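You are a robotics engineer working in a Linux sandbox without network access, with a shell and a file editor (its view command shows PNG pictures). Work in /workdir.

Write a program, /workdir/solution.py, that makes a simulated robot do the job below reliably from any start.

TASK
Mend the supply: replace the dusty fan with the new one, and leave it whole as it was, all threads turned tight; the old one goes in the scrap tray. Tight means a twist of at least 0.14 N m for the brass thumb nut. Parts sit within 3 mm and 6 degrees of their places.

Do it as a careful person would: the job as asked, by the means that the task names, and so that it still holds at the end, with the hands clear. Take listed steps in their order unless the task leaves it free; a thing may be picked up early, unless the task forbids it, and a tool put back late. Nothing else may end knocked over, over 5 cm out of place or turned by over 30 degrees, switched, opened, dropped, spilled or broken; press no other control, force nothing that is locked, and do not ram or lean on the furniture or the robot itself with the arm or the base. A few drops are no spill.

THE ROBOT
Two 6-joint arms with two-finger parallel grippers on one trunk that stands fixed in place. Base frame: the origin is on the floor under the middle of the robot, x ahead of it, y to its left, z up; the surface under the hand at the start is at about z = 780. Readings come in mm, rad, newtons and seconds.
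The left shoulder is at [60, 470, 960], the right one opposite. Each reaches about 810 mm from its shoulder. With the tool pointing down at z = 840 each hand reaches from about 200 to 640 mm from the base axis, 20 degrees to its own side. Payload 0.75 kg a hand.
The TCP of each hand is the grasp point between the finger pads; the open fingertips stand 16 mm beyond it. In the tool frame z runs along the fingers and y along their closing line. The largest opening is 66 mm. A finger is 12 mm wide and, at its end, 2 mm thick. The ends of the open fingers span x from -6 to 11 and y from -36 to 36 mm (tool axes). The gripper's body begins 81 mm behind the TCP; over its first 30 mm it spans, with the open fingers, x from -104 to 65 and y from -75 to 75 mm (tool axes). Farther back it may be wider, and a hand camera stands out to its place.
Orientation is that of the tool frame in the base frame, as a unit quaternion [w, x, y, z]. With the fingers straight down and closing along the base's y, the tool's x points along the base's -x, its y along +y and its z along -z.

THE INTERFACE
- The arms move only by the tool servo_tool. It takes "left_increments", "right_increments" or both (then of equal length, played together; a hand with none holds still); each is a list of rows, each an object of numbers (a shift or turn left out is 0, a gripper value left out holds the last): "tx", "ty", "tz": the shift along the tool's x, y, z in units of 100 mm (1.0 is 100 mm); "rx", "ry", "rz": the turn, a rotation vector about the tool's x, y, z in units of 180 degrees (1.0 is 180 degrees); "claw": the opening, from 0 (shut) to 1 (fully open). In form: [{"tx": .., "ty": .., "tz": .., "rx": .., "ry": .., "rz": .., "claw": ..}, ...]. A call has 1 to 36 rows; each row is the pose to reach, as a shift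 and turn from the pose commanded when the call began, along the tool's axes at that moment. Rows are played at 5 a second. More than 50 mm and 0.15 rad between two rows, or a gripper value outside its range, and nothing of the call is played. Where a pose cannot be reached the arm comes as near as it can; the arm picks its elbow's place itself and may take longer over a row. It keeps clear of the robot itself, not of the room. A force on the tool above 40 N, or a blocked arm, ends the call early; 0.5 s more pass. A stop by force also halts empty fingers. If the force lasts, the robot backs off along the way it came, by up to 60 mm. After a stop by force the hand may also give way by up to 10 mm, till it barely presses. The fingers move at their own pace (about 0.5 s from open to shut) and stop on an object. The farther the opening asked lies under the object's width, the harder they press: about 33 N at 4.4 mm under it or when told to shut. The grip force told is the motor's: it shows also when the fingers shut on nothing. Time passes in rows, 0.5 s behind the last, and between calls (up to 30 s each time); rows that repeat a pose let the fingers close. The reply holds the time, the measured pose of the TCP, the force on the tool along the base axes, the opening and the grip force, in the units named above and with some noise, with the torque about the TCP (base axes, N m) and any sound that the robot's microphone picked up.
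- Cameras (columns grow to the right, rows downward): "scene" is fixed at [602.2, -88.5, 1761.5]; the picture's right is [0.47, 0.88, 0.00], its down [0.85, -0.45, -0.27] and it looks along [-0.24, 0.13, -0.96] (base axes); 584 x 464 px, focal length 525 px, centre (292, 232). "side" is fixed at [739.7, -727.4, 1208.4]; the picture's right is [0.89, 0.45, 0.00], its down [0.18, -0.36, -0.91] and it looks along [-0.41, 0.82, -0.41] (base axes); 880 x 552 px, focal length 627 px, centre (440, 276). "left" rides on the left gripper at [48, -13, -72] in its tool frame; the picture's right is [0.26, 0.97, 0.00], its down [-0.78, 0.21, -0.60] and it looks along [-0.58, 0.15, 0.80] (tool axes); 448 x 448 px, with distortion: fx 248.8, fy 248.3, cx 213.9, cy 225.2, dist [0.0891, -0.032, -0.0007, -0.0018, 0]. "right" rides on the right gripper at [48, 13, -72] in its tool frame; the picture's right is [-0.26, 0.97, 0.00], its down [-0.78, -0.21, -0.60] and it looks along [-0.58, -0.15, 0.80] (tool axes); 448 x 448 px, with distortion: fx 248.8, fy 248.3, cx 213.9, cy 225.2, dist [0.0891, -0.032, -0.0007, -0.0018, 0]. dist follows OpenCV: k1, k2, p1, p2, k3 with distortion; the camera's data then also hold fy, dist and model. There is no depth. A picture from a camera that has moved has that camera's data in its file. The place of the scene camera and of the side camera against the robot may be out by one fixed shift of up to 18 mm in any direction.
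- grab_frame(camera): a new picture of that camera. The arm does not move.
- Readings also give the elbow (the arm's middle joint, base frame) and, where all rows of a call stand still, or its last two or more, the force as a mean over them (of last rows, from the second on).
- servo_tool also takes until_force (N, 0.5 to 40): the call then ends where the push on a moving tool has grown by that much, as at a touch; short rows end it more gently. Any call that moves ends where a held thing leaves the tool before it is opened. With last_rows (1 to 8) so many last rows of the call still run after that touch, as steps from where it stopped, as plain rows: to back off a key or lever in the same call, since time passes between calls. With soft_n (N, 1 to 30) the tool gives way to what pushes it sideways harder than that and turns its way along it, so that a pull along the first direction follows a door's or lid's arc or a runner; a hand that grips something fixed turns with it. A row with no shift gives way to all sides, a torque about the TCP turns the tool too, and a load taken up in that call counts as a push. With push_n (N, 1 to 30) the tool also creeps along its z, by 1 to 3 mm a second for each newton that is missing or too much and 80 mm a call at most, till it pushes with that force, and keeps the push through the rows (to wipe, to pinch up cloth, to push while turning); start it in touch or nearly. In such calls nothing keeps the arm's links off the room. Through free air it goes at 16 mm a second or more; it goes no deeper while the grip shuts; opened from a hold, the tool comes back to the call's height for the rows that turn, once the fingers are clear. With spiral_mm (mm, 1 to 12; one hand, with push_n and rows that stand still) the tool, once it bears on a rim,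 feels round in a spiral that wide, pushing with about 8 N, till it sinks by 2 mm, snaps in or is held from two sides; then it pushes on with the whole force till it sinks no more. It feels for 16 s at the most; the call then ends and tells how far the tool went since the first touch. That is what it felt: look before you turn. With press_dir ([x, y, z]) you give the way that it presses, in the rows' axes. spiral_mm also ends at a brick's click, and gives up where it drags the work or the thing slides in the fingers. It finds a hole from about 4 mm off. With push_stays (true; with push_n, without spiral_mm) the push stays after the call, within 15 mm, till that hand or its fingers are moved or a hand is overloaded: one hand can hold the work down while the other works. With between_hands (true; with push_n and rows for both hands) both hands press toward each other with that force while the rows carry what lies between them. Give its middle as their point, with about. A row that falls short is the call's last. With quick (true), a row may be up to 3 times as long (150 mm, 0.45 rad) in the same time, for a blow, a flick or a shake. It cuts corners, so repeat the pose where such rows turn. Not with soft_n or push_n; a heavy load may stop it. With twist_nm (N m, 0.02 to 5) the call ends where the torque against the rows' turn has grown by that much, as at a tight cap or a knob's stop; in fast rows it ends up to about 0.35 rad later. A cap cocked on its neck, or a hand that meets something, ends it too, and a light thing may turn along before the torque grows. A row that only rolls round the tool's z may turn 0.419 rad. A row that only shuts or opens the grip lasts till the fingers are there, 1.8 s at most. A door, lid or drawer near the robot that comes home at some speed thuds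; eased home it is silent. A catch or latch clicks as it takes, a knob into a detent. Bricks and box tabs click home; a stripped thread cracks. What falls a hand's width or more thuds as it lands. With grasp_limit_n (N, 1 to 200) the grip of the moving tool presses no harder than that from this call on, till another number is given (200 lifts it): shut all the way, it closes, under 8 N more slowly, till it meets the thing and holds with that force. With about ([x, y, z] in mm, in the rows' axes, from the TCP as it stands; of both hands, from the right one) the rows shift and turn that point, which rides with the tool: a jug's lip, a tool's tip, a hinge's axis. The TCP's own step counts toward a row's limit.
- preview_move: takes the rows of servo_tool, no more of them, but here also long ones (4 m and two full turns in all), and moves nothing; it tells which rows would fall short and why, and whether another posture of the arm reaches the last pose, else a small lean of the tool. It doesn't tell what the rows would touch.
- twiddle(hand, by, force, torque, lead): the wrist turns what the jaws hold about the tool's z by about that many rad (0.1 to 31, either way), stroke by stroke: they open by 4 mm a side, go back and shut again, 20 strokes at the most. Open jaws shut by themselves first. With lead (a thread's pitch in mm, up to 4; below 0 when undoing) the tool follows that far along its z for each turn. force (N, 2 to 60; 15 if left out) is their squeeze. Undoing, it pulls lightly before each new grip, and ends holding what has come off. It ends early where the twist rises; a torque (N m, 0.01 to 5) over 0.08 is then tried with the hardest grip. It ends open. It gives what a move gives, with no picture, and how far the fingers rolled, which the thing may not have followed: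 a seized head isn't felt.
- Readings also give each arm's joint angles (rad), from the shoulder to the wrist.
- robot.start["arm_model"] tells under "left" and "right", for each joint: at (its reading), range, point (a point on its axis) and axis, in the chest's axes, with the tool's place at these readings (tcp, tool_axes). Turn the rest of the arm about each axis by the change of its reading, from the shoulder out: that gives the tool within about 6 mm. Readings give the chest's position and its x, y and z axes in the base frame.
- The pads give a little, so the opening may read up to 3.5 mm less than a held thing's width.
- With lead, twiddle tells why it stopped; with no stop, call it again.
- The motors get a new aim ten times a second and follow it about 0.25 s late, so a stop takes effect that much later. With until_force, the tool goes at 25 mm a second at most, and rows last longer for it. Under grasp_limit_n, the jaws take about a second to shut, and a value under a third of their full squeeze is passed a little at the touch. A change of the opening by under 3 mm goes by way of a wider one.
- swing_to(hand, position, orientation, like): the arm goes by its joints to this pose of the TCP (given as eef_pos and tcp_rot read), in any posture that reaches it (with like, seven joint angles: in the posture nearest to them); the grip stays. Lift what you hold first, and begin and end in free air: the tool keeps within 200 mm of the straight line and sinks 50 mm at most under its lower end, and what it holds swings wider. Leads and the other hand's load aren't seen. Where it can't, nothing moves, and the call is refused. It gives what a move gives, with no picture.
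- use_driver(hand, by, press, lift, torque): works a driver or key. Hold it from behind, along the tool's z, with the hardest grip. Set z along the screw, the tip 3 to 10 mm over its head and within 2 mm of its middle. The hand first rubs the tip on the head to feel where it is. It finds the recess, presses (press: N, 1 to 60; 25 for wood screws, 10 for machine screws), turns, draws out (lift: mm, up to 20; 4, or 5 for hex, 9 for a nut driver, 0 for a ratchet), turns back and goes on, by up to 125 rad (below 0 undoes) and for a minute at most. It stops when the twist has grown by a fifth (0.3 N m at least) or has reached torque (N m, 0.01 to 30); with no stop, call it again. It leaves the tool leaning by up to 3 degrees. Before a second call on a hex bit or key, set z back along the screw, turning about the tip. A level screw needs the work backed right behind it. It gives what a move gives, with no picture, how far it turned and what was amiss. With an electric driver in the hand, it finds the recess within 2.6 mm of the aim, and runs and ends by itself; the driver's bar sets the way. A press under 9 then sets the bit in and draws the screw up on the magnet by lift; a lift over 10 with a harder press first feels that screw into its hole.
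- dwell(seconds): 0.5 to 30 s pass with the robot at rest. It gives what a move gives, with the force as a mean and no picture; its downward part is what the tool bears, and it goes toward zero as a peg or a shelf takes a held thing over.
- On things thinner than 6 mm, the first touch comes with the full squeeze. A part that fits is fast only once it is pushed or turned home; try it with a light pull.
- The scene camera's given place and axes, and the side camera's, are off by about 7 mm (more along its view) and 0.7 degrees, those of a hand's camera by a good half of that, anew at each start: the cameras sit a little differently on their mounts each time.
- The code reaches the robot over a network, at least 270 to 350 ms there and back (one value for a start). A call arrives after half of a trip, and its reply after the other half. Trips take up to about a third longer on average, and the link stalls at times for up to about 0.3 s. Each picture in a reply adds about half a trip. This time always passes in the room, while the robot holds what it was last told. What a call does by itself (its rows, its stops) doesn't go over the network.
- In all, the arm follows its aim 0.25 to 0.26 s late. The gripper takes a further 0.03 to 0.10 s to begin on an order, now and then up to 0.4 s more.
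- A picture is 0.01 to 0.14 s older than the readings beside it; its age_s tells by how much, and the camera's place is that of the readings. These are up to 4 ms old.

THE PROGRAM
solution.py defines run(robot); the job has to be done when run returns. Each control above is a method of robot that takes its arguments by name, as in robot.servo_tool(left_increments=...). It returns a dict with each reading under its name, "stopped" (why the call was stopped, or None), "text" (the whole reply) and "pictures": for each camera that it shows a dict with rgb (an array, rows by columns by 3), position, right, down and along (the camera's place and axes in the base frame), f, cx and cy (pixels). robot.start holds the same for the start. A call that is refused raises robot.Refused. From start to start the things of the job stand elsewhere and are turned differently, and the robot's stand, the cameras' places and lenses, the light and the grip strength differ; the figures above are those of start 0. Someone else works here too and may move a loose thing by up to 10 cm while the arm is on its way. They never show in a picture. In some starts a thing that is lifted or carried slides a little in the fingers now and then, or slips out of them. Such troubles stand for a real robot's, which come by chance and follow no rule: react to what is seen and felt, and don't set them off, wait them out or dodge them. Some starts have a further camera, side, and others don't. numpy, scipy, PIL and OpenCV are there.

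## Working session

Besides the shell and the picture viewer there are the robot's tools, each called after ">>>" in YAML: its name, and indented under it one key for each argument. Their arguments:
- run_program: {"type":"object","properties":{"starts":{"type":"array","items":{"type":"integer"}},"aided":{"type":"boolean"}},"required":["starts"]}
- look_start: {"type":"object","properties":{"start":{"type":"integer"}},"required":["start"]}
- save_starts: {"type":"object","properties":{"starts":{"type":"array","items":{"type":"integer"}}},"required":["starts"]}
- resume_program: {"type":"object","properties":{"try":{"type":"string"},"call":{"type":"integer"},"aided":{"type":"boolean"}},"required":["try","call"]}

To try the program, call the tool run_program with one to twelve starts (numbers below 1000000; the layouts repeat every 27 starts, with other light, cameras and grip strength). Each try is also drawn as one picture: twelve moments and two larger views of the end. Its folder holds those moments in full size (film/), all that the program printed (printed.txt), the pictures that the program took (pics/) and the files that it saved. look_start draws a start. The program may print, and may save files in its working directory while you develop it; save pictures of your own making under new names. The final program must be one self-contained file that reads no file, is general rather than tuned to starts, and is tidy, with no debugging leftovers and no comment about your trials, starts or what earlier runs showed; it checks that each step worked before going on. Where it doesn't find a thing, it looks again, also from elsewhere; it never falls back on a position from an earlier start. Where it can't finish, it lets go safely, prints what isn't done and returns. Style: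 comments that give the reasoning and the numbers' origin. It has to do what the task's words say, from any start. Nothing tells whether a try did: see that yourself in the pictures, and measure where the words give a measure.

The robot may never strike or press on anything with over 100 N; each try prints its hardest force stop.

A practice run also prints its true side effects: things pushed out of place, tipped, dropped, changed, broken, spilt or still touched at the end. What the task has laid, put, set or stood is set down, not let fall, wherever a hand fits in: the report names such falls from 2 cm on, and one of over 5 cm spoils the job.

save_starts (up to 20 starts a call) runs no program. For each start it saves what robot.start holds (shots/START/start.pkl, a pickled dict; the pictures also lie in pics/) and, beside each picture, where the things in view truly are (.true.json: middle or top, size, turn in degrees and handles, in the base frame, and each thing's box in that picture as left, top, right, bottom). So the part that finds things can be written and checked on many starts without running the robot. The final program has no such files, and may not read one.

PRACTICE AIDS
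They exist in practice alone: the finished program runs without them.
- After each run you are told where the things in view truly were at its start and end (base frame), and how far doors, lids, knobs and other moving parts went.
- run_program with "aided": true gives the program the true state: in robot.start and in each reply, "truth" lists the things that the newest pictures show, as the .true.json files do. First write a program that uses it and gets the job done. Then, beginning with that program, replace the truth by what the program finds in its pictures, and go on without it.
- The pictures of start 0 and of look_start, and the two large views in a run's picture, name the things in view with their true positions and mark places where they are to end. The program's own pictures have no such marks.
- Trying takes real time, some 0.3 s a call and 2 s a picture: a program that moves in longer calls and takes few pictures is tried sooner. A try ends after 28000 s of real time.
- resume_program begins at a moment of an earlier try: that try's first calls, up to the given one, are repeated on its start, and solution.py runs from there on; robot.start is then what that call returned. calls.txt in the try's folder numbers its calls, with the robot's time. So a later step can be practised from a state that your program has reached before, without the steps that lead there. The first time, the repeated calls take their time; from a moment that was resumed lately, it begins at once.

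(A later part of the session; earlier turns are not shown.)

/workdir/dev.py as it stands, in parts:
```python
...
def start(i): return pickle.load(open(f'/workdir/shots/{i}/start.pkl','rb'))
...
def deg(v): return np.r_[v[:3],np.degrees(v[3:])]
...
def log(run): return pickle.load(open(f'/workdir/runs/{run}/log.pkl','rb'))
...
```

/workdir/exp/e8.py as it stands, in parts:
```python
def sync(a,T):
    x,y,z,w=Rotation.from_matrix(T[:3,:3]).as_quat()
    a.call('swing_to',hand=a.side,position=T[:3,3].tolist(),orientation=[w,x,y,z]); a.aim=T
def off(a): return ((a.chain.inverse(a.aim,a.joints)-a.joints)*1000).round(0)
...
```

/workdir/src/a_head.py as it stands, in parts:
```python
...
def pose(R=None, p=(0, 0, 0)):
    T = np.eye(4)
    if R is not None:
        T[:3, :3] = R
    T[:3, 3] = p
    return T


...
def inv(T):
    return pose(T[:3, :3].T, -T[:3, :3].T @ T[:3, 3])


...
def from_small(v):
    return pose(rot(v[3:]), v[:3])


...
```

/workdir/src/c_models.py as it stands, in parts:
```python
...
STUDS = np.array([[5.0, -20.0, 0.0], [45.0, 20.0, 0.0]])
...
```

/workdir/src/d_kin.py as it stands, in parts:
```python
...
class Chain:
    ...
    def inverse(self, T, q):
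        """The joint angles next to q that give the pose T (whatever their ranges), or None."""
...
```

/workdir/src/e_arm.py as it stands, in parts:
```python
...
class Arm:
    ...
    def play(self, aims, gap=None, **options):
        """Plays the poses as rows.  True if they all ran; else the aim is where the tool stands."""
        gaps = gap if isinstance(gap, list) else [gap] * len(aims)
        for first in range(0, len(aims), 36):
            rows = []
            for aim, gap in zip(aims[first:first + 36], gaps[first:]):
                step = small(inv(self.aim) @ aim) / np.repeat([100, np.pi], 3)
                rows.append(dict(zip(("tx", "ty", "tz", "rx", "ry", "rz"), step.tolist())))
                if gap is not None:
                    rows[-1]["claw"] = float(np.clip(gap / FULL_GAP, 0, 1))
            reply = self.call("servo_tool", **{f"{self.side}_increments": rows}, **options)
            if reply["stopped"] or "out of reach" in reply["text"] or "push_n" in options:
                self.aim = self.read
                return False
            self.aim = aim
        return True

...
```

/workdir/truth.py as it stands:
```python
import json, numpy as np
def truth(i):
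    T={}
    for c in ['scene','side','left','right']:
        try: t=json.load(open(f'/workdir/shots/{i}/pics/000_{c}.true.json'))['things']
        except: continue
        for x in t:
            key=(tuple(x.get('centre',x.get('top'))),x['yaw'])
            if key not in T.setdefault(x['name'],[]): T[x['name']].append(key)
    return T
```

```bash
cd /workdir
cat > t15.py <<'EOF'
import sys
from dev import *
run=sys.argv[1]; n0,n1=int(sys.argv[2]),int(sys.argv[3])
L=log(run); side=[l['kw']['hand'] for l in L if l['name']=='swing_to'][1]
a=Arm(None,side,dict(start(int(run.split('start')[1]))))
cam=None
for i,l in enumerate(L):
    if l['name']=='swing_to' and l['kw']['hand']==side:
        w,x,y,z=l['kw']['orientation']; aim=pose(Rotation.from_quat([x,y,z,w]).as_matrix(),l['kw']['position']); a.latest.update(l['r'])
    if l['name']!='servo_tool': continue
    rows=l['kw'][side+'_increments']; q0=a.joints; R0=a.read
    A=[aim@from_small(np.array([r.get(k,0) for k in ('tx','ty','tz','rx','ry','rz')])*np.repeat([100,np.pi],3)) for r in rows]
    prev=a.chain.inverse(aim,q0); aim=A[-1]
    a.latest.update(l['r']); q=a.joints
    if l['r']['stopped']: aim=a.read
    if not n0<=l['n']<=n1: continue
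    k=a.chain.inverse(A[max(len(A)-2,0)],q)
    nx=L[i+1]; tc=''
    if 'T' in nx:
        P=inv(nx['T'])@nx['mount']; tc=P[:3,3]-STUDS[0]
        # predicted by readings
        pr=(inv(cam)@pose(None,(0,0,0)))[:3,3] if cam is not None else 0
        if cam is not None: tc=f'{tc} cam-read {(P[:3,3]-(cam@inv(R0)@a.read)[:3,3])}'
        cam=P
    print(l['n'],len(rows),'daim',((k-prev)*1000).round(0)[:5],'dq',((q-q0)*1000).round(0)[:5],'off',((k-q)*1000).round(0)[:5],tc)
EOF
python3 t15.py 010_start0 66 180 | sed 's/\. / /g; s/\.\]/]/g'
```

```text
66 17 daim [ 0 -2  0 -1 -0] dq [0 0 0 1 0] off [  1 -17 -12  -1   1] [-0.53  1.06 50.55]
68 8 daim [ -0 -25 -10   0  22] dq [  0  -5 -14  -3  24] off [  1 -38  -8   2  -1] [ 0.25  1.27 56.77] cam-read [ 0.01  0.13 -0.07]
70 4 daim [ 2 -0  0 -0 -5] dq [  0  -4  10   5 -15] off [  3 -34 -18  -3   9] [-0.19  1.07 55.2 ] cam-read [-0.01  0.71 -0.18]
72 5 daim [ 11  24 -17 -25  30] dq [ 12  13 -17 -28  36] off [  2  -3 -17  -0   3] [ 3.4   0.06 54.51] cam-read [-0.15 -1.06  0.19]
74 5 daim [-15 -16  -3  27  -6] dq [-10  -2  -9  25  -5] off [ -3 -32 -11   2   2] [-0.48  0.84 57.4 ] cam-read [-0.12  0.8  -0.2 ]
76 4 daim [ 7 -0  0  0  3] dq [ 3  0 -2  0  0] off [  1 -17  -9   2   5] [-0.29 -2.13 57.77] cam-read [ 0.12 -1.13  0.06]
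78 4 daim [-9 -0  0  0  4] dq [-3  0  2  0  5] off [ -5 -17 -11   2   4] [ 0.75  0.03 57.49] cam-read [ 0.27  0.49 -0.17]
80 5 daim [ 0 29  0 -0 -0] dq [-2  7 -2  0  2] off [-3  4 -9  2  2] [ 0.83  1.47 54.54] cam-read [-0.35  0.69  0.47]
82 5 daim [ 0 15  0 -0 -0] dq [ 0  0  0  0 -2] off [-3  4 -9  2  4] [ 0.73  1.69 54.51] cam-read [0.04 0.21 0.06]
84 10 daim [ 0 14  0 -0 -0] dq [-2  0  2  1 -3] off [ -1   2 -11   1   7] [ 0.55  2.22 53.87] cam-read [ 0.36 -0.33 -0.44]
86 5 daim [ -0 -23   0   0  -0] dq [ 0  0 -4  0 10] off [ -1 -40  -7   1  -3] [ 1.11  2.63 55.72] cam-read [-0.2  -0.01  0.28]
88 5 daim [ 14 -23  24 -20  -7] dq [ 12  -9  18 -15 -10] off [  2 -39  -1  -4  -1] [ 3.91 -2.24 54.41] cam-read [-0.32 -1.78 -0.47]
90 5 daim [-21 -28  13  34 -19] dq [-15 -10  16  24 -21] off [ -4 -40  -4   6   2] [ 2.89  3.25 55.42] cam-read [ 0.4   2.21 -0.18]
92 5 daim [ 25  31 -38 -43  28] dq [ 19  14 -30 -36  30] off [  2  -6 -12  -1  -1] [ 1.55 -3.17 56.47] cam-read [-0.66 -2.92  0.18]
94 6 daim [-29 -34  41  51 -31] dq [-26 -21  33  48 -32] off [ -1 -37  -5   2  -0] [ 3.21  5.03 57.2 ] cam-read [ 0.63  3.46 -0.5 ]
96 6 daim [ 32  33 -42 -54  28] dq [ 29  17 -37 -52  32] off [  2  -4 -10   0  -4] [ 0.59 -4.02 60.06] cam-read [-0.32 -3.11  0.18]
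98 6 daim [ 0 34  0  0 -0] dq [ 2 16 -8  0  3] off [ 0 -2 -2  0 -7] [ 0.19 -4.16 54.2 ] cam-read [-0.12  0.47  0.14]
100 5 daim [ 0 20 -0  0  0] dq [ 0  0  0  2 -3] off [ 0  2 -2 -2 -4] [-0.31 -4.96 53.87] cam-read [ 0.08 -0.67 -0.24]
102 10 daim [ 0 15  0 -0 -0] dq [ 2  0  0 -2 -4] off [-2 -0 -2  0 -0] [-0.53 -5.72 53.93] cam-read [ 0.16 -0    0.27]
104 5 daim [  0 -24   0  -0  -0] dq [-4 -9  8  2 -2] off [  2 -36 -10  -2   2] [ 0.12 -4.34 55.66] cam-read [-0.05  0.24 -0.28]
106 6 daim [-32 -35  33  48 -27] dq [-29 -17  34  43 -28] off [ -1 -37 -11   3   3] [ 1.9   5.57 54.85] cam-read [ 0.48  2.65 -0.24]
108 6 daim [ 28  32 -39 -49  29] dq [ 24  14 -39 -43  35] off [  3  -3 -10  -3  -2] [ 0.2   0.72 59.64] cam-read [-0.1  -1.2   0.45]
110 5 daim [-6 21  0 -0 -0] dq [-2  6 -2  0 -1] off [-1 -4 -8 -3 -1] [-0.64  0.43 56.3 ] cam-read [-0.29 -0.79 -0.24]
112 5 daim [-13 -28  21  36 -13] dq [-14 -12  18  31 -14] off [ -0 -37  -6   2  -1] [ 0.64  2.58 57.19] cam-read [ 0.32  1.56 -0.1 ]
114 5 daim [ 14  22 -16 -26   8] dq [ 11   6  -5 -24   5] off [  3  -4 -17  -1   2] [ 0.38  1.66 56.07] cam-read [-0.41 -0.4   0.47]
116 5 daim [ 0 27  0 -0 -0] dq [ 2 12 -2  0 -5] off [  1  -6 -15  -1   7] [-0.53  1.65 50.87] cam-read [-0.1   0.15 -0.21]
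118 5 daim [  0 -28   0  -0  -0] dq [  0 -12  -2   0   8] off [  1 -38 -13  -1  -1] [-0.41  0.07 57.59] cam-read [-0.19 -1.01  0.12]
120 4 daim [-2 -0  0 -0 -4] dq [ 0  0 -7  0  0] off [ -1 -22  -6  -1  -4] [-1.49  0.27 59.06] cam-read [ 0.38  0.36 -0.16]
122 5 daim [ 0 20  0 -0  0] dq [-2  5  2  0 -3] off [ 1 -6 -8 -1 -1] [-1.99  0.9  56.35] cam-read [-0.03  0.06 -0.11]
124 4 daim [ 3 -0  0 -0  2] dq [2 0 0 0 0] off [  1 -22  -8  -1   1] [-1.78  1.35 56.58] cam-read [-0.06  0.88  0.13]
126 4 daim [ 2 -0  0 -0 -0] dq [ 0 -2  0  2  0] off [  4 -20  -8  -3   1] [-1.53 -0.27 56.38] cam-read [-0.09 -1.39 -0.2 ]
128 5 daim [ 0 26  0 -0 -0] dq [-2 14 -2  0  3] off [ 6 -8 -6 -3 -2] [-0.72  0.83 50.8 ] cam-read [0   0.35 0.34]
130 5 daim [  0 -27   0  -0  -0] dq [  3 -14   0  -2   2] off [  3 -37  -6  -1  -4] [-1.5  -1.31 57.54] cam-read [-0.06 -0.57 -0.08]
132 5 daim [-14 -36  33  25 -18] dq [-10 -21  32  26 -21] off [ -1 -36  -4  -1  -1] [ 2    0.54 58.71] cam-read [ 0.33  1.13 -0.37]
134 5 daim [ 14  23 -19 -20  13] dq [ 10   4  -4 -19  11] off [  3  -0 -19  -2   2] [ 2.77 -1.99 58.94] cam-read [-0.4  -1.71  0.24]
136 5 daim [-17 -22  24  25 -18] dq [-12  -4  14  22 -16] off [ -1 -35  -9   1   0] [ 3.67  2.03 56.11] cam-read [ 0.61  2.16 -0.14]
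138 5 daim [ 21  29 -34 -34  26] dq [ 19  12 -28 -34  28] off [  1  -1 -15   2  -2] [ 2.54 -3.54 57.93] cam-read [-0.63 -2.23 -0.06]
140 5 daim [-22 -29  32  35 -25] dq [-19 -14  32  34 -32] off [ -2 -33 -15   2   5] [ 3.74  1.57 56.49] cam-read [0.35 1.93 0.23]
142 5 daim [ 0 27  0  0 -0] dq [ 0  4 -2  0  4] off [ -2   6 -13   2   1] [ 4.95  1.62 54.32] cam-read [ 0.33  0.03 -0.24]
144 4 daim [-0 15  0  0 -0] dq [0 0 0 0 2] off [ -2   5 -13   2  -1] [ 4.85  1.41 54.33] cam-read [-0.23 -0.2   0.11]
146 10 daim [-0 15  0  0 -0] dq [ -2   7 -11   2   1] off [-0 -4 -2  0 -2] [ 2.34  2.62 54.45] cam-read [-0.27  0.7   0.17]
148 5 daim [ -0 -16   0   0  -0] dq [ 0 -5  6 -2 -1] off [ -0 -35  -8   2  -1] [ 3.08  2.92 55.24] cam-read [-0.01 -0.12 -0.38]
150 6 daim [ 25  36 -50 -37  30] dq [ 23  22 -49 -34  33] off [ 2 -5 -9 -1 -5] [-1.64 -4.28 57.99] cam-read [-0.38 -1.4   0.23]
152 5 daim [-15 -28  32  22 -21] dq [-10 -15  29  20 -25] off [ -3 -35  -6   1  -1] [ 0.67 -2.9  57.53] cam-read [ 0.48 -0.47 -0.33]
154 4 daim [-1 -0  0  0 -5] dq [ 0 -2  0  0  0] off [ -4 -17  -6   1  -6] [ 0.54 -3.09 57.64] cam-read [-0.05 -0.12  0.01]
156 4 daim [-3 -0  0  0 -3] dq [ -6   0   2   4 -10] off [ -0 -17  -8  -3   1] [-0.99 -0.98 57.12] cam-read [0.12 0.49 0.13]
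158 4 daim [ 5 -0  0 -0 -2] dq [2 0 0 0 0] off [  3 -19  -8  -3  -1] [-0.76 -1.79 57.29] cam-read [ 0.11  0.05 -0.13]
160 5 daim [ 0 29  0 -0 -0] dq [ 2  7 -3  0  5] off [ 1  3 -5 -3 -6] [-0.43 -3.98 54.29] cam-read [-0.07 -1.81  0.11]
162 5 daim [ 0 16  0 -0 -0] dq [ 0  2  0  0 -3] off [ 1  1 -5 -3 -3] [-1.34 -2.19 54.86] cam-read [-0.25  2.83  0.27]
164 10 daim [ 0 16  0 -0  0] dq [ 3  1 -4 -2  0] off [-2 -0 -1 -1 -3] [-1.86 -3.59 54.63] cam-read [ 0.09 -0.43  0.16]
166 5 daim [  0 -21   0   0  -0] dq [ 0 -7  9  2 -9] off [ -2 -34 -10  -3   6] [-1.85 -3.58 55.99] cam-read [-0.24 -0.05 -0.14]
168 5 daim [ -7 -19   0   0   7] dq [-5 -1  0 -2  9] off [ -4 -36 -10  -1   3] [-0.33 -0.96 55.87] cam-read [ 0.29 -0.31  0.01]
170 5 daim [ -1 -18   0   0   1] dq [-2 -2  0  0  7] off [ -3 -36 -10  -1  -2] [ 0.86  0.97 57.19] cam-read [ 0.04  0.48 -0.15]
172 5 daim [ 11  27 -23 -12  19] dq [  7   9 -16 -12  15] off [  2  -2 -17  -1   2] [ 0.58 -1.12 57.08] cam-read [-0.02 -0.62 -0.24]
174 4 daim [-7 -0  0  0 -4] dq [-5  0 -3  0  0] off [ -0 -18 -14  -1  -2] [-1.17  0.97 58.24] cam-read [-0.29  0.06  0.12]
176 5 daim [ 5 19  0 -0  6] dq [ 2  1 -2  2  2] off [  3  -1 -12  -3   2] [-0.65 -0.07 57.77] cam-read [ 0.19 -0.39 -0.27]
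178 5 daim [-0 30  0 -0 -0] dq [ 0 14 -2 -4  0] off [  3  -2 -10   1   2] [-0.25 -0.08 50.48] cam-read [ 0.06 -0.51  0.02]
180 17 daim [-0 17 -0  1  0] dq [ 0  5 -2  2  2] off [ 3 -7 -8 -1  0] [-0.34 -0.83 48.51] cam-read [ 0.16 -0.69 -0.37]
```

```bash
cd /workdir && ls && cat build.sh && wc -l src/*.py exp/*.py
```

```text
__pycache__
build.sh
dev.py
exp
mont.py
pics
runs
shots
solution.py
src
start0
t1.py
t10.py
t11.py
t12.py
t13.py
t14.py
t15.py
t2.py
t3.py
t4.py
t5.py
t6.py
t7.py
t8.py
t9.py
tab.py
truth.py
v
#!/bin/bash
# build.sh MAIN : library + main file -> solution.py
cat src/[a-y]*.py "$@" > solution.py; python3 -m py_compile solution.py
   72 src/a_head.py
  210 src/b_edges.py
  112 src/c_models.py
   59 src/d_kin.py
  210 src/e_arm.py
   51 src/f_lid.py
   44 exp/common.py
   43 exp/common2.py
   23 exp/e2.py
   21 exp/e3.py
   22 exp/e4.py
   20 exp/e5.py
   22 exp/e6.py
   92 exp/e7.py
   77 exp/e8.py
 1078 total
```

```bash
cd /workdir && cat src/a_head.py src/b_edges.py src/c_models.py
```

```text
import cv2
import numpy as np
from scipy.spatial.transform import Rotation


# ---------------------------------------------------------------------------------------------
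# Rigid motions.  Poses are 4 x 4 matrices, lengths are in mm.
# ---------------------------------------------------------------------------------------------

def pose(R=None, p=(0, 0, 0)):
    T = np.eye(4)
    if R is not None:
        T[:3, :3] = R
    T[:3, 3] = p
    return T


def shift(x, y, z):
    return pose(None, (x, y, z))


def rot(vector):
    return cv2.Rodrigues(np.asarray(vector, float))[0]


def rotvec(R):
    return Rotation.from_matrix(R[:3, :3]).as_rotvec()


def flat(x, y, z, yaw):
    """Pose of a thing that lies level, turned by yaw (rad) about the vertical."""
    return pose(rot((0, 0, yaw)), (x, y, z))


def inv(T):
    return pose(T[:3, :3].T, -T[:3, :3].T @ T[:3, 3])


def apply(T, points):
    return np.asarray(points, float) @ T[:3, :3].T + T[:3, 3]


def small(T):
    """The six numbers (shift, rotation vector) of a pose."""
    return np.concatenate([T[:3, 3], rotvec(T)])


def from_small(v):
    return pose(rot(v[3:]), v[:3])


def yaw_of(T):
    return np.arctan2(T[1, 0], T[0, 0])


def tilt_of(T):
    """Angle (degrees) between a pose's z and the z of the frame that it is given in."""
    return np.degrees(np.arccos(np.clip(T[2, 2], -1, 1)))


def wrap(angle, period=2 * np.pi):
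    return (angle + period / 2) % period - period / 2


def norm(v):
    return float(np.linalg.norm(v))


def unit(v):
    v = np.asarray(v, float)
    return v / np.maximum(np.linalg.norm(v, axis=-1, keepdims=True), 1e-9)


# ---------------------------------------------------------------------------------------------
# Pictures, and fitting the known edges of a thing to them
# ---------------------------------------------------------------------------------------------

class View:
    """One picture with its lens, and the camera's pose as the robot gives it."""

    def __init__(self, picture):
        self.rgb = np.asarray(picture["rgb"], np.float32) / 255
        self.height, self.width = self.rgb.shape[:2]
        self.f = np.array([picture["f"], picture.get("fy") or picture["f"]], float)
        self.centre = np.array([picture["cx"], picture["cy"]], float) - 0.5
        dist = picture.get("dist")
        self.dist = np.zeros(5) if dist is None else np.asarray(dist, float)
        u, _, vt = np.linalg.svd(np.stack([picture[k] for k in ("right", "down", "along")], 1))
        self.given = pose(u @ vt, picture["position"])

    def project(self, points):
        """Pixels of points given in the camera's frame; far outside for what cannot be seen."""
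        z = points[..., 2]
        x, y = points[..., 0] / np.maximum(z, 1), points[..., 1] / np.maximum(z, 1)
        k1, k2, p1, p2, k3 = self.dist
        r2 = np.minimum(x * x + y * y, 2.2)     # the lens formula folds back beyond the picture
        gain = 1 + r2 * (k1 + r2 * (k2 + r2 * k3))
        return self.centre + self.f * np.stack([x * gain + 2 * p1 * x * y + p2 * (r2 + 2 * x * x),
                                                y * gain + 2 * p2 * x * y + p1 * (r2 + 2 * y * y)], -1)

    def inside(self, pixels, margin=1.0):
        return np.all((pixels >= margin) & (pixels <= [self.width - 1 - margin, self.height - 1 - margin]), -1)

    def sample(self, pixels, image=None):
        """Colours at an array of pixels whose last axis is (column, row)."""
        image = self.rgb if image is None else image
        grid = np.clip(pixels, -1e4, 1e4).astype(np.float32).reshape(pixels.shape[0], -1, 2)
        values = cv2.remap(image, grid, None, cv2.INTER_LINEAR, borderMode=cv2.BORDER_REPLICATE)
        return values.reshape(pixels.shape[:-1] + image.shape[2:])

    def mask(self, solids):
        """The pixels covered by convex solids, each given by points in the camera's frame."""
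        covered = np.zeros((self.height, self.width), np.uint8)
        for points in solids:
            hull = cv2.convexHull(np.clip(self.project(points), -3000, 3000).round().astype(np.int32))
            cv2.fillConvexPoly(covered, hull, 1)
        return covered


# How the colour changes across an edge, towards its normal, as weights of red, green and blue.
ANY = np.zeros(3)
LIGHTER = np.ones(3) / np.sqrt(3)
BLUER = unit([-1, 0, 1])


class Edges:
    """Points on a thing's edges, each with the edge's direction, its normal and its contrast."""

    def __init__(self):
        self.points, self.along, self.across, self.contrast = (np.zeros((0, 3)) for _ in range(4))
        self.group = np.zeros(0, "U8")

    def add(self, group, points, along, across, contrast):
        for name, new in (("points", points), ("along", along), ("across", across), ("contrast", contrast)):
            setattr(self, name, np.vstack([getattr(self, name), np.broadcast_to(new, points.shape)]))
        self.group = np.append(self.group, [group] * len(points))
        return self

    def line(self, group, a, b, across, contrast, step):
        a, b = np.asarray(a, float), np.asarray(b, float)
        count = max(1, round(norm(b - a) / step))
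        part = (np.arange(count)[:, None] + 0.5) / count
        return self.add(group, a + part * (b - a), unit(b - a), across, contrast)

    def circle(self, group, centre, radius, contrast, count):
        angle = (np.arange(count) + 0.5) * 2 * np.pi / count
        out = np.stack([np.cos(angle), np.sin(angle), 0 * angle], 1)
        return self.add(group, centre + radius * out, np.cross([0, 0, 1], out), out, contrast)

    def rectangle(self, group, centre, half_x, half_y, contrast, step, corner=0.0):
        x, y = np.eye(3)[:2]
        for out, along, far, half in ((x, y, half_x, half_y), (y, x, half_y, half_x)):
            for side in (-1, 1):
                middle = centre + side * far * out
                self.line(group, middle - (half - corner) * along, middle + (half - corner) * along,
                          side * out, contrast, step)
        return self

    def where(self, keep):
        part = Edges()
        for name in vars(part):
            setattr(part, name, getattr(self, name)[keep])
        return part

    def in_picture(self, view, T):
        """Pixels and unit normals in the picture, for the thing at T in the camera's frame."""
        points = apply(T, self.points)
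        pixels = view.project(points)
        along = unit(view.project(points + 0.1 * self.along @ T[:3, :3].T) - pixels)
        across = view.project(points + 0.1 * self.across @ T[:3, :3].T) - pixels
        normals = along[:, ::-1] * [1, -1]
        return pixels, normals * np.where(np.sum(normals * across, 1) < 0, -1, 1)[:, None]

    def visible(self, view, T, hidden=None):
        pixels = view.project(apply(T, self.points))
        keep = view.inside(pixels, 3)
        if hidden is not None:
            keep &= view.sample(pixels, hidden.astype(np.float32)) < 0.01
        return self.where(keep)


def edge_strength(view, edges, pixels, normals, offsets):
    """How well the picture shows each edge, at some offsets (px) along the edge's normal."""
    along = normals[:, ::-1] * [1, -1]
    grid = (pixels[:, None, None, None] + offsets[:, None, None, None] * normals[:, None, None, None]
            + np.array([-0.75, 0.75])[:, None, None] * normals[:, None, None, None]
            + np.array([-1.0, 0, 1])[:, None] * along[:, None, None, None])
    colours = view.sample(grid)
    step = colours[:, :, 1].mean(2) - colours[:, :, 0].mean(2)
    drift = colours[:, :, :, 2].mean(2) - colours[:, :, :, 0].mean(2)
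    signed = np.einsum("nsc,nc->ns", step, edges.contrast)
    strength = np.where(edges.contrast.any(1)[:, None], signed, np.linalg.norm(step, axis=2))
    # An edge that runs across the expected one, such as the wood's grain, counts for less.
    return strength - 0.5 * np.linalg.norm(drift, axis=2), strength


def match_edges(view, edges, T, reach, least=0.02):
    """For each point the best edge within reach (px): its pixel, the normal, and if there is one."""
    pixels, normals = edges.in_picture(view, T)
    offsets = np.arange(-reach - 0.5, reach + 0.75, 0.5)
    quality, strength = edge_strength(view, edges, pixels, normals, offsets)
    before, middle, after = strength[:, :-2], strength[:, 1:-1], strength[:, 2:]
    peaks = (middle >= before) & (middle > after) & (quality[:, 1:-1] > least)
    score = np.where(peaks, quality[:, 1:-1] / (1 + (offsets[1:-1] / reach) ** 2), 0)
    best = score.argmax(1)
    a, b, c = (v[np.arange(len(best)), best] for v in (before, middle, after))
    offset = offsets[1:-1][best] + 0.25 * (a - c) / np.minimum(a - 2 * b + c, -1e-6)
    return pixels + offset[:, None] * normals, normals, score.max(1) > 0


class Fit:
    """A fitted pose in the camera's frame, with what speaks for it."""

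    def __init__(self, T, edges, agrees, spread):
        self.T, self.edges, self.agrees, self.spread = T, edges, agrees, spread
        self.count = int(agrees.sum())

    def share(self, *groups):
        """The part of the visible points (of these groups) that lie on an edge in the picture."""
        chosen = np.isin(self.edges.group, groups) if groups else np.ones(len(self.agrees), bool)
        return float(self.agrees[chosen].mean()) if chosen.sum() >= 4 else 0.0


def fit_edges(view, edges, T, sigma, hidden=None, reaches=(4, 3, 2, 1.5), prior=None):
    """Moves the pose T till the edges lie on those in the picture.

    sigma (six numbers, mm and degrees, in the thing's own axes) is how far the pose may be from
    the prior; it holds the directions that the visible edges leave open."""
    prior = T if prior is None else prior
    weight = 1 / (np.asarray(sigma, float) * [1, 1, 1, np.pi / 180, np.pi / 180, np.pi / 180]) ** 2
    nudges = [from_small(v) for v in np.eye(6) * 1e-4]
    information = np.diag(weight)
    for reach in reaches:
        seen = edges.visible(view, T, hidden)
        if len(seen.points) < 8:
            return Fit(T, seen, np.zeros(len(seen.points), bool), np.linalg.inv(information))
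        targets, normals, found = match_edges(view, seen, T, reach)

        def misses(candidate):
            return np.sum((view.project(apply(candidate, seen.points)) - targets) * normals, 1)

        for _ in range(4):
            miss = misses(T)
            slopes = np.stack([misses(T @ nudge) - miss for nudge in nudges], 1) / 1e-4
            # Neighbouring points share their errors, so each counts as good to 1 px only.
            trust = found / (1 + (miss / (0.3 * reach)) ** 2)
            information = slopes.T @ (trust[:, None] * slopes) + np.diag(weight)
            T = T @ from_small(-np.linalg.solve(information,
                                                slopes.T @ (trust * miss) + weight * small(inv(prior) @ T)))
    return Fit(T, seen, found & (np.abs(misses(T)) < 0.8), np.linalg.inv(information))


def slide_edges(view, edges, T, reach, hidden=None, turns=(0,)):
    """Coarse search: shifts the thing across the line of sight by up to reach (px) and turns it
    about its own z (degrees), to where most of its edges meet one in the picture."""
    blurred = cv2.GaussianBlur(view.rgb, (0, 0), 0.9)
    gradient = np.stack([cv2.Sobel(blurred, cv2.CV_32F, *d, scale=1 / 8) for d in ((1, 0), (0, 1))], 2)
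    if hidden is not None:
        gradient[hidden > 0] = 0
    gradient = np.pad(gradient, ((reach, reach), (reach, reach), (0, 0), (0, 0)))
    size = 2 * reach + 1
    best = (-1, T)
    for turn in turns:
        turned = T @ flat(0, 0, 0, np.radians(turn))
        seen = edges.visible(view, turned)
        if len(seen.points) < 8:
            continue
        pixels, normals = seen.in_picture(view, turned)
        votes = np.zeros((size, size), np.float32)
        for (u, v), n, contrast in zip(pixels.round().astype(int), normals.astype(np.float32), seen.contrast):
            patch = gradient[v:v + size, u:u + size]
            across = patch[:, :, 0] * n[0] + patch[:, :, 1] * n[1]
            along = np.linalg.norm(patch[:, :, 0] * n[1] - patch[:, :, 1] * n[0], axis=2)
            strength = across @ contrast.astype(np.float32) if contrast.any() else np.linalg.norm(across, axis=2)
            votes += np.clip((strength - along) / (np.abs(strength) + 0.02), 0, 1)
        v, u = np.unravel_index(votes.argmax(), votes.shape)
        if votes.max() > best[0]:
            middle = apply(turned, seen.points).mean(0)
            rates = np.stack([view.project(middle + d) - view.project(middle) for d in np.eye(3)[:2]], 1)
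            best = (votes.max(), shift(*np.linalg.solve(rates, [u - reach, v - reach]), 0) @ turned)
    return best[1]


# ---------------------------------------------------------------------------------------------
# The things' shapes
# ---------------------------------------------------------------------------------------------

TABLE_Z = 780.0
LID_HEIGHT = 50.0
LID_HALF = (75.0, 43.0)
SEAT = np.array([25.0, 0.0, 0.0])
STUDS = np.array([[5.0, -20.0, 0.0], [45.0, 20.0, 0.0]])
STUD_HEIGHT = 35.0
HALF = 25.0
FAN_HEIGHT, GUARD_HEIGHT, NUT_HEIGHT = 20.0, 7.0, 14.0
NUT_RADIUS = 10.0


def box(x0, x1, y0, y1, z0, z1):
    return np.array([(x, y, z) for x in (x0, x1) for y in (y0, y1) for z in (z0, z1)], float)


def drum(centre, radius, z0, z1):
    angle = np.arange(12) * np.pi / 6
    return np.array([(radius * np.cos(a), radius * np.sin(a), z) for a in angle for z in (z0, z1)]) + centre


LID_TINT = unit([-0.2, 0.1, 1])


def lid_edges():
    edges = Edges()
    for x in np.arange(-66, -23, 6):
        for side in (-1, 1):
            edges.line("slot", (x + side * 1.2, -26, 0), (x + side * 1.2, 26, 0), (side, 0, 0), LIGHTER, 6.5)
            edges.line("slot end", (x - 0.2, side * 28, 0), (x + 0.2, side * 28, 0), (0, side, 0), LIGHTER, 1)
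    for x in (-69, 69):
        for y in (-37, 37):
            edges.circle("screw", (x, y, 0), 1.3, LIGHTER, 6)
    return edges.rectangle("outline", np.zeros(3), 73.8, 41.8, -LID_TINT, 2.5, corner=2)


LID = lid_edges()


def nut_edges(T):
    """The outline of a thumb nut's head and its hole, as seen with the nut at T in the camera's frame."""
    eye = inv(T)[:3, 3]
    near = unit([eye[0], eye[1], 0])
    top = Edges().circle("rim", (0, 0, NUT_HEIGHT - 0.4), 9.7, ANY, 40)
    edges = top.where(top.across @ near < 0.2)
    low = Edges().circle("skirt", (0, 0, 4.0), 9.7, ANY, 40)
    low = low.where(low.across @ near > 0.4)
    edges.add("skirt", low.points, low.along, low.across, ANY)
    return edges.circle("hole", (0, 0, NUT_HEIGHT), 2.1, ANY, 16)


def frame_edges(z, bore, tint):
    """What fans and guard share: a square top with a round opening and four corner holes."""
    edges = Edges().rectangle("outline", np.array([0, 0, z]), 24.85, 24.85, -tint, 2.5, corner=1.5)
    for x in (-20, 20):
        for y in (-20, 20):
            edges.circle("hole", (x, y, z), 2.4, LIGHTER, 10)
    return edges.circle("bore", (0, 0, z), bore, LIGHTER, 56)


def fan_edges(tint):
    return frame_edges(FAN_HEIGHT, 22.95, tint).circle("label", (0, 0, FAN_HEIGHT - 0.5), 10.5, -LIGHTER, 28)


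def guard_edges():
    edges = frame_edges(GUARD_HEIGHT, 22.3, ANY)
    for radius in (11.5, 17.5):
        for side in (-1, 1):
            edges.circle("ring", (0, 0, GUARD_HEIGHT), radius + 0.85 * side, -side * LIGHTER, 32)
    edges = edges.where((edges.group == "outline") | (np.abs(edges.points[:, :2]).min(1) > 2.0))
    for along, across in (np.eye(3)[[0, 1]], np.eye(3)[[1, 0]]):
        for far in (-20.3, -14.5, -8.5, 8.5, 14.5, 20.3):
            for side in (-1, 1):
                middle = far * along + side * across + (0, 0, GUARD_HEIGHT)
                edges.add("bar", middle[None], along, side * across, -LIGHTER)
    return edges


NEW_FAN, OLD_FAN, GUARD = fan_edges(BLUER), fan_edges(ANY), guard_edges()


def finger_edges(gap):
    """The three edges that outline each fingertip, in the tool's frame."""
    edges = Edges()
    for side in (-1, 1):
        def point(x, y, z):
            return np.array([x, side * (gap / 2 + y), z])
        edges.line("tip", point(7.3, 0.0, 15.4), point(-0.5, -0.15, 15.0), (0, 0, 1), LIGHTER, 0.8)
        edges.line("back", point(-2.17, 0.0, 12.95), point(-13.87, 3.2, -21.05), (-1, 0, 0), LIGHTER, 1.8)
        edges.line("front", point(8.74, 2.33, 13.2), point(14.79, 13.78, -14.8), (1, 0, 0), LIGHTER, 1.5)
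    return edges


def finger_solids(gap):
    """Each finger as a convex solid, 1 mm too large, up to where it leaves the picture."""
    solids = []
    for side in (-1, 1):
        tip = box(-2.5, 9.3, -1, 2.6, 16, 16)
        root = box(-23, 22.5, 4.5, 28, -45, -45)
        solids.append((np.vstack([tip, root]) + [0, gap / 2, 0]) * [1, side, 1])
    return solids


def nominal_mount(side):
    """The hand camera in the tool's frame: 50 mm off the axis, 15 degrees round it, 72 mm back."""
    turn = rot((0, 0, np.radians(15 if side == "right" else -15)))
    return pose(turn @ [[0, -0.8, -0.6], [1, 0, 0], [0, -0.6, 0.8]], turn @ [50, 0, -72])
```

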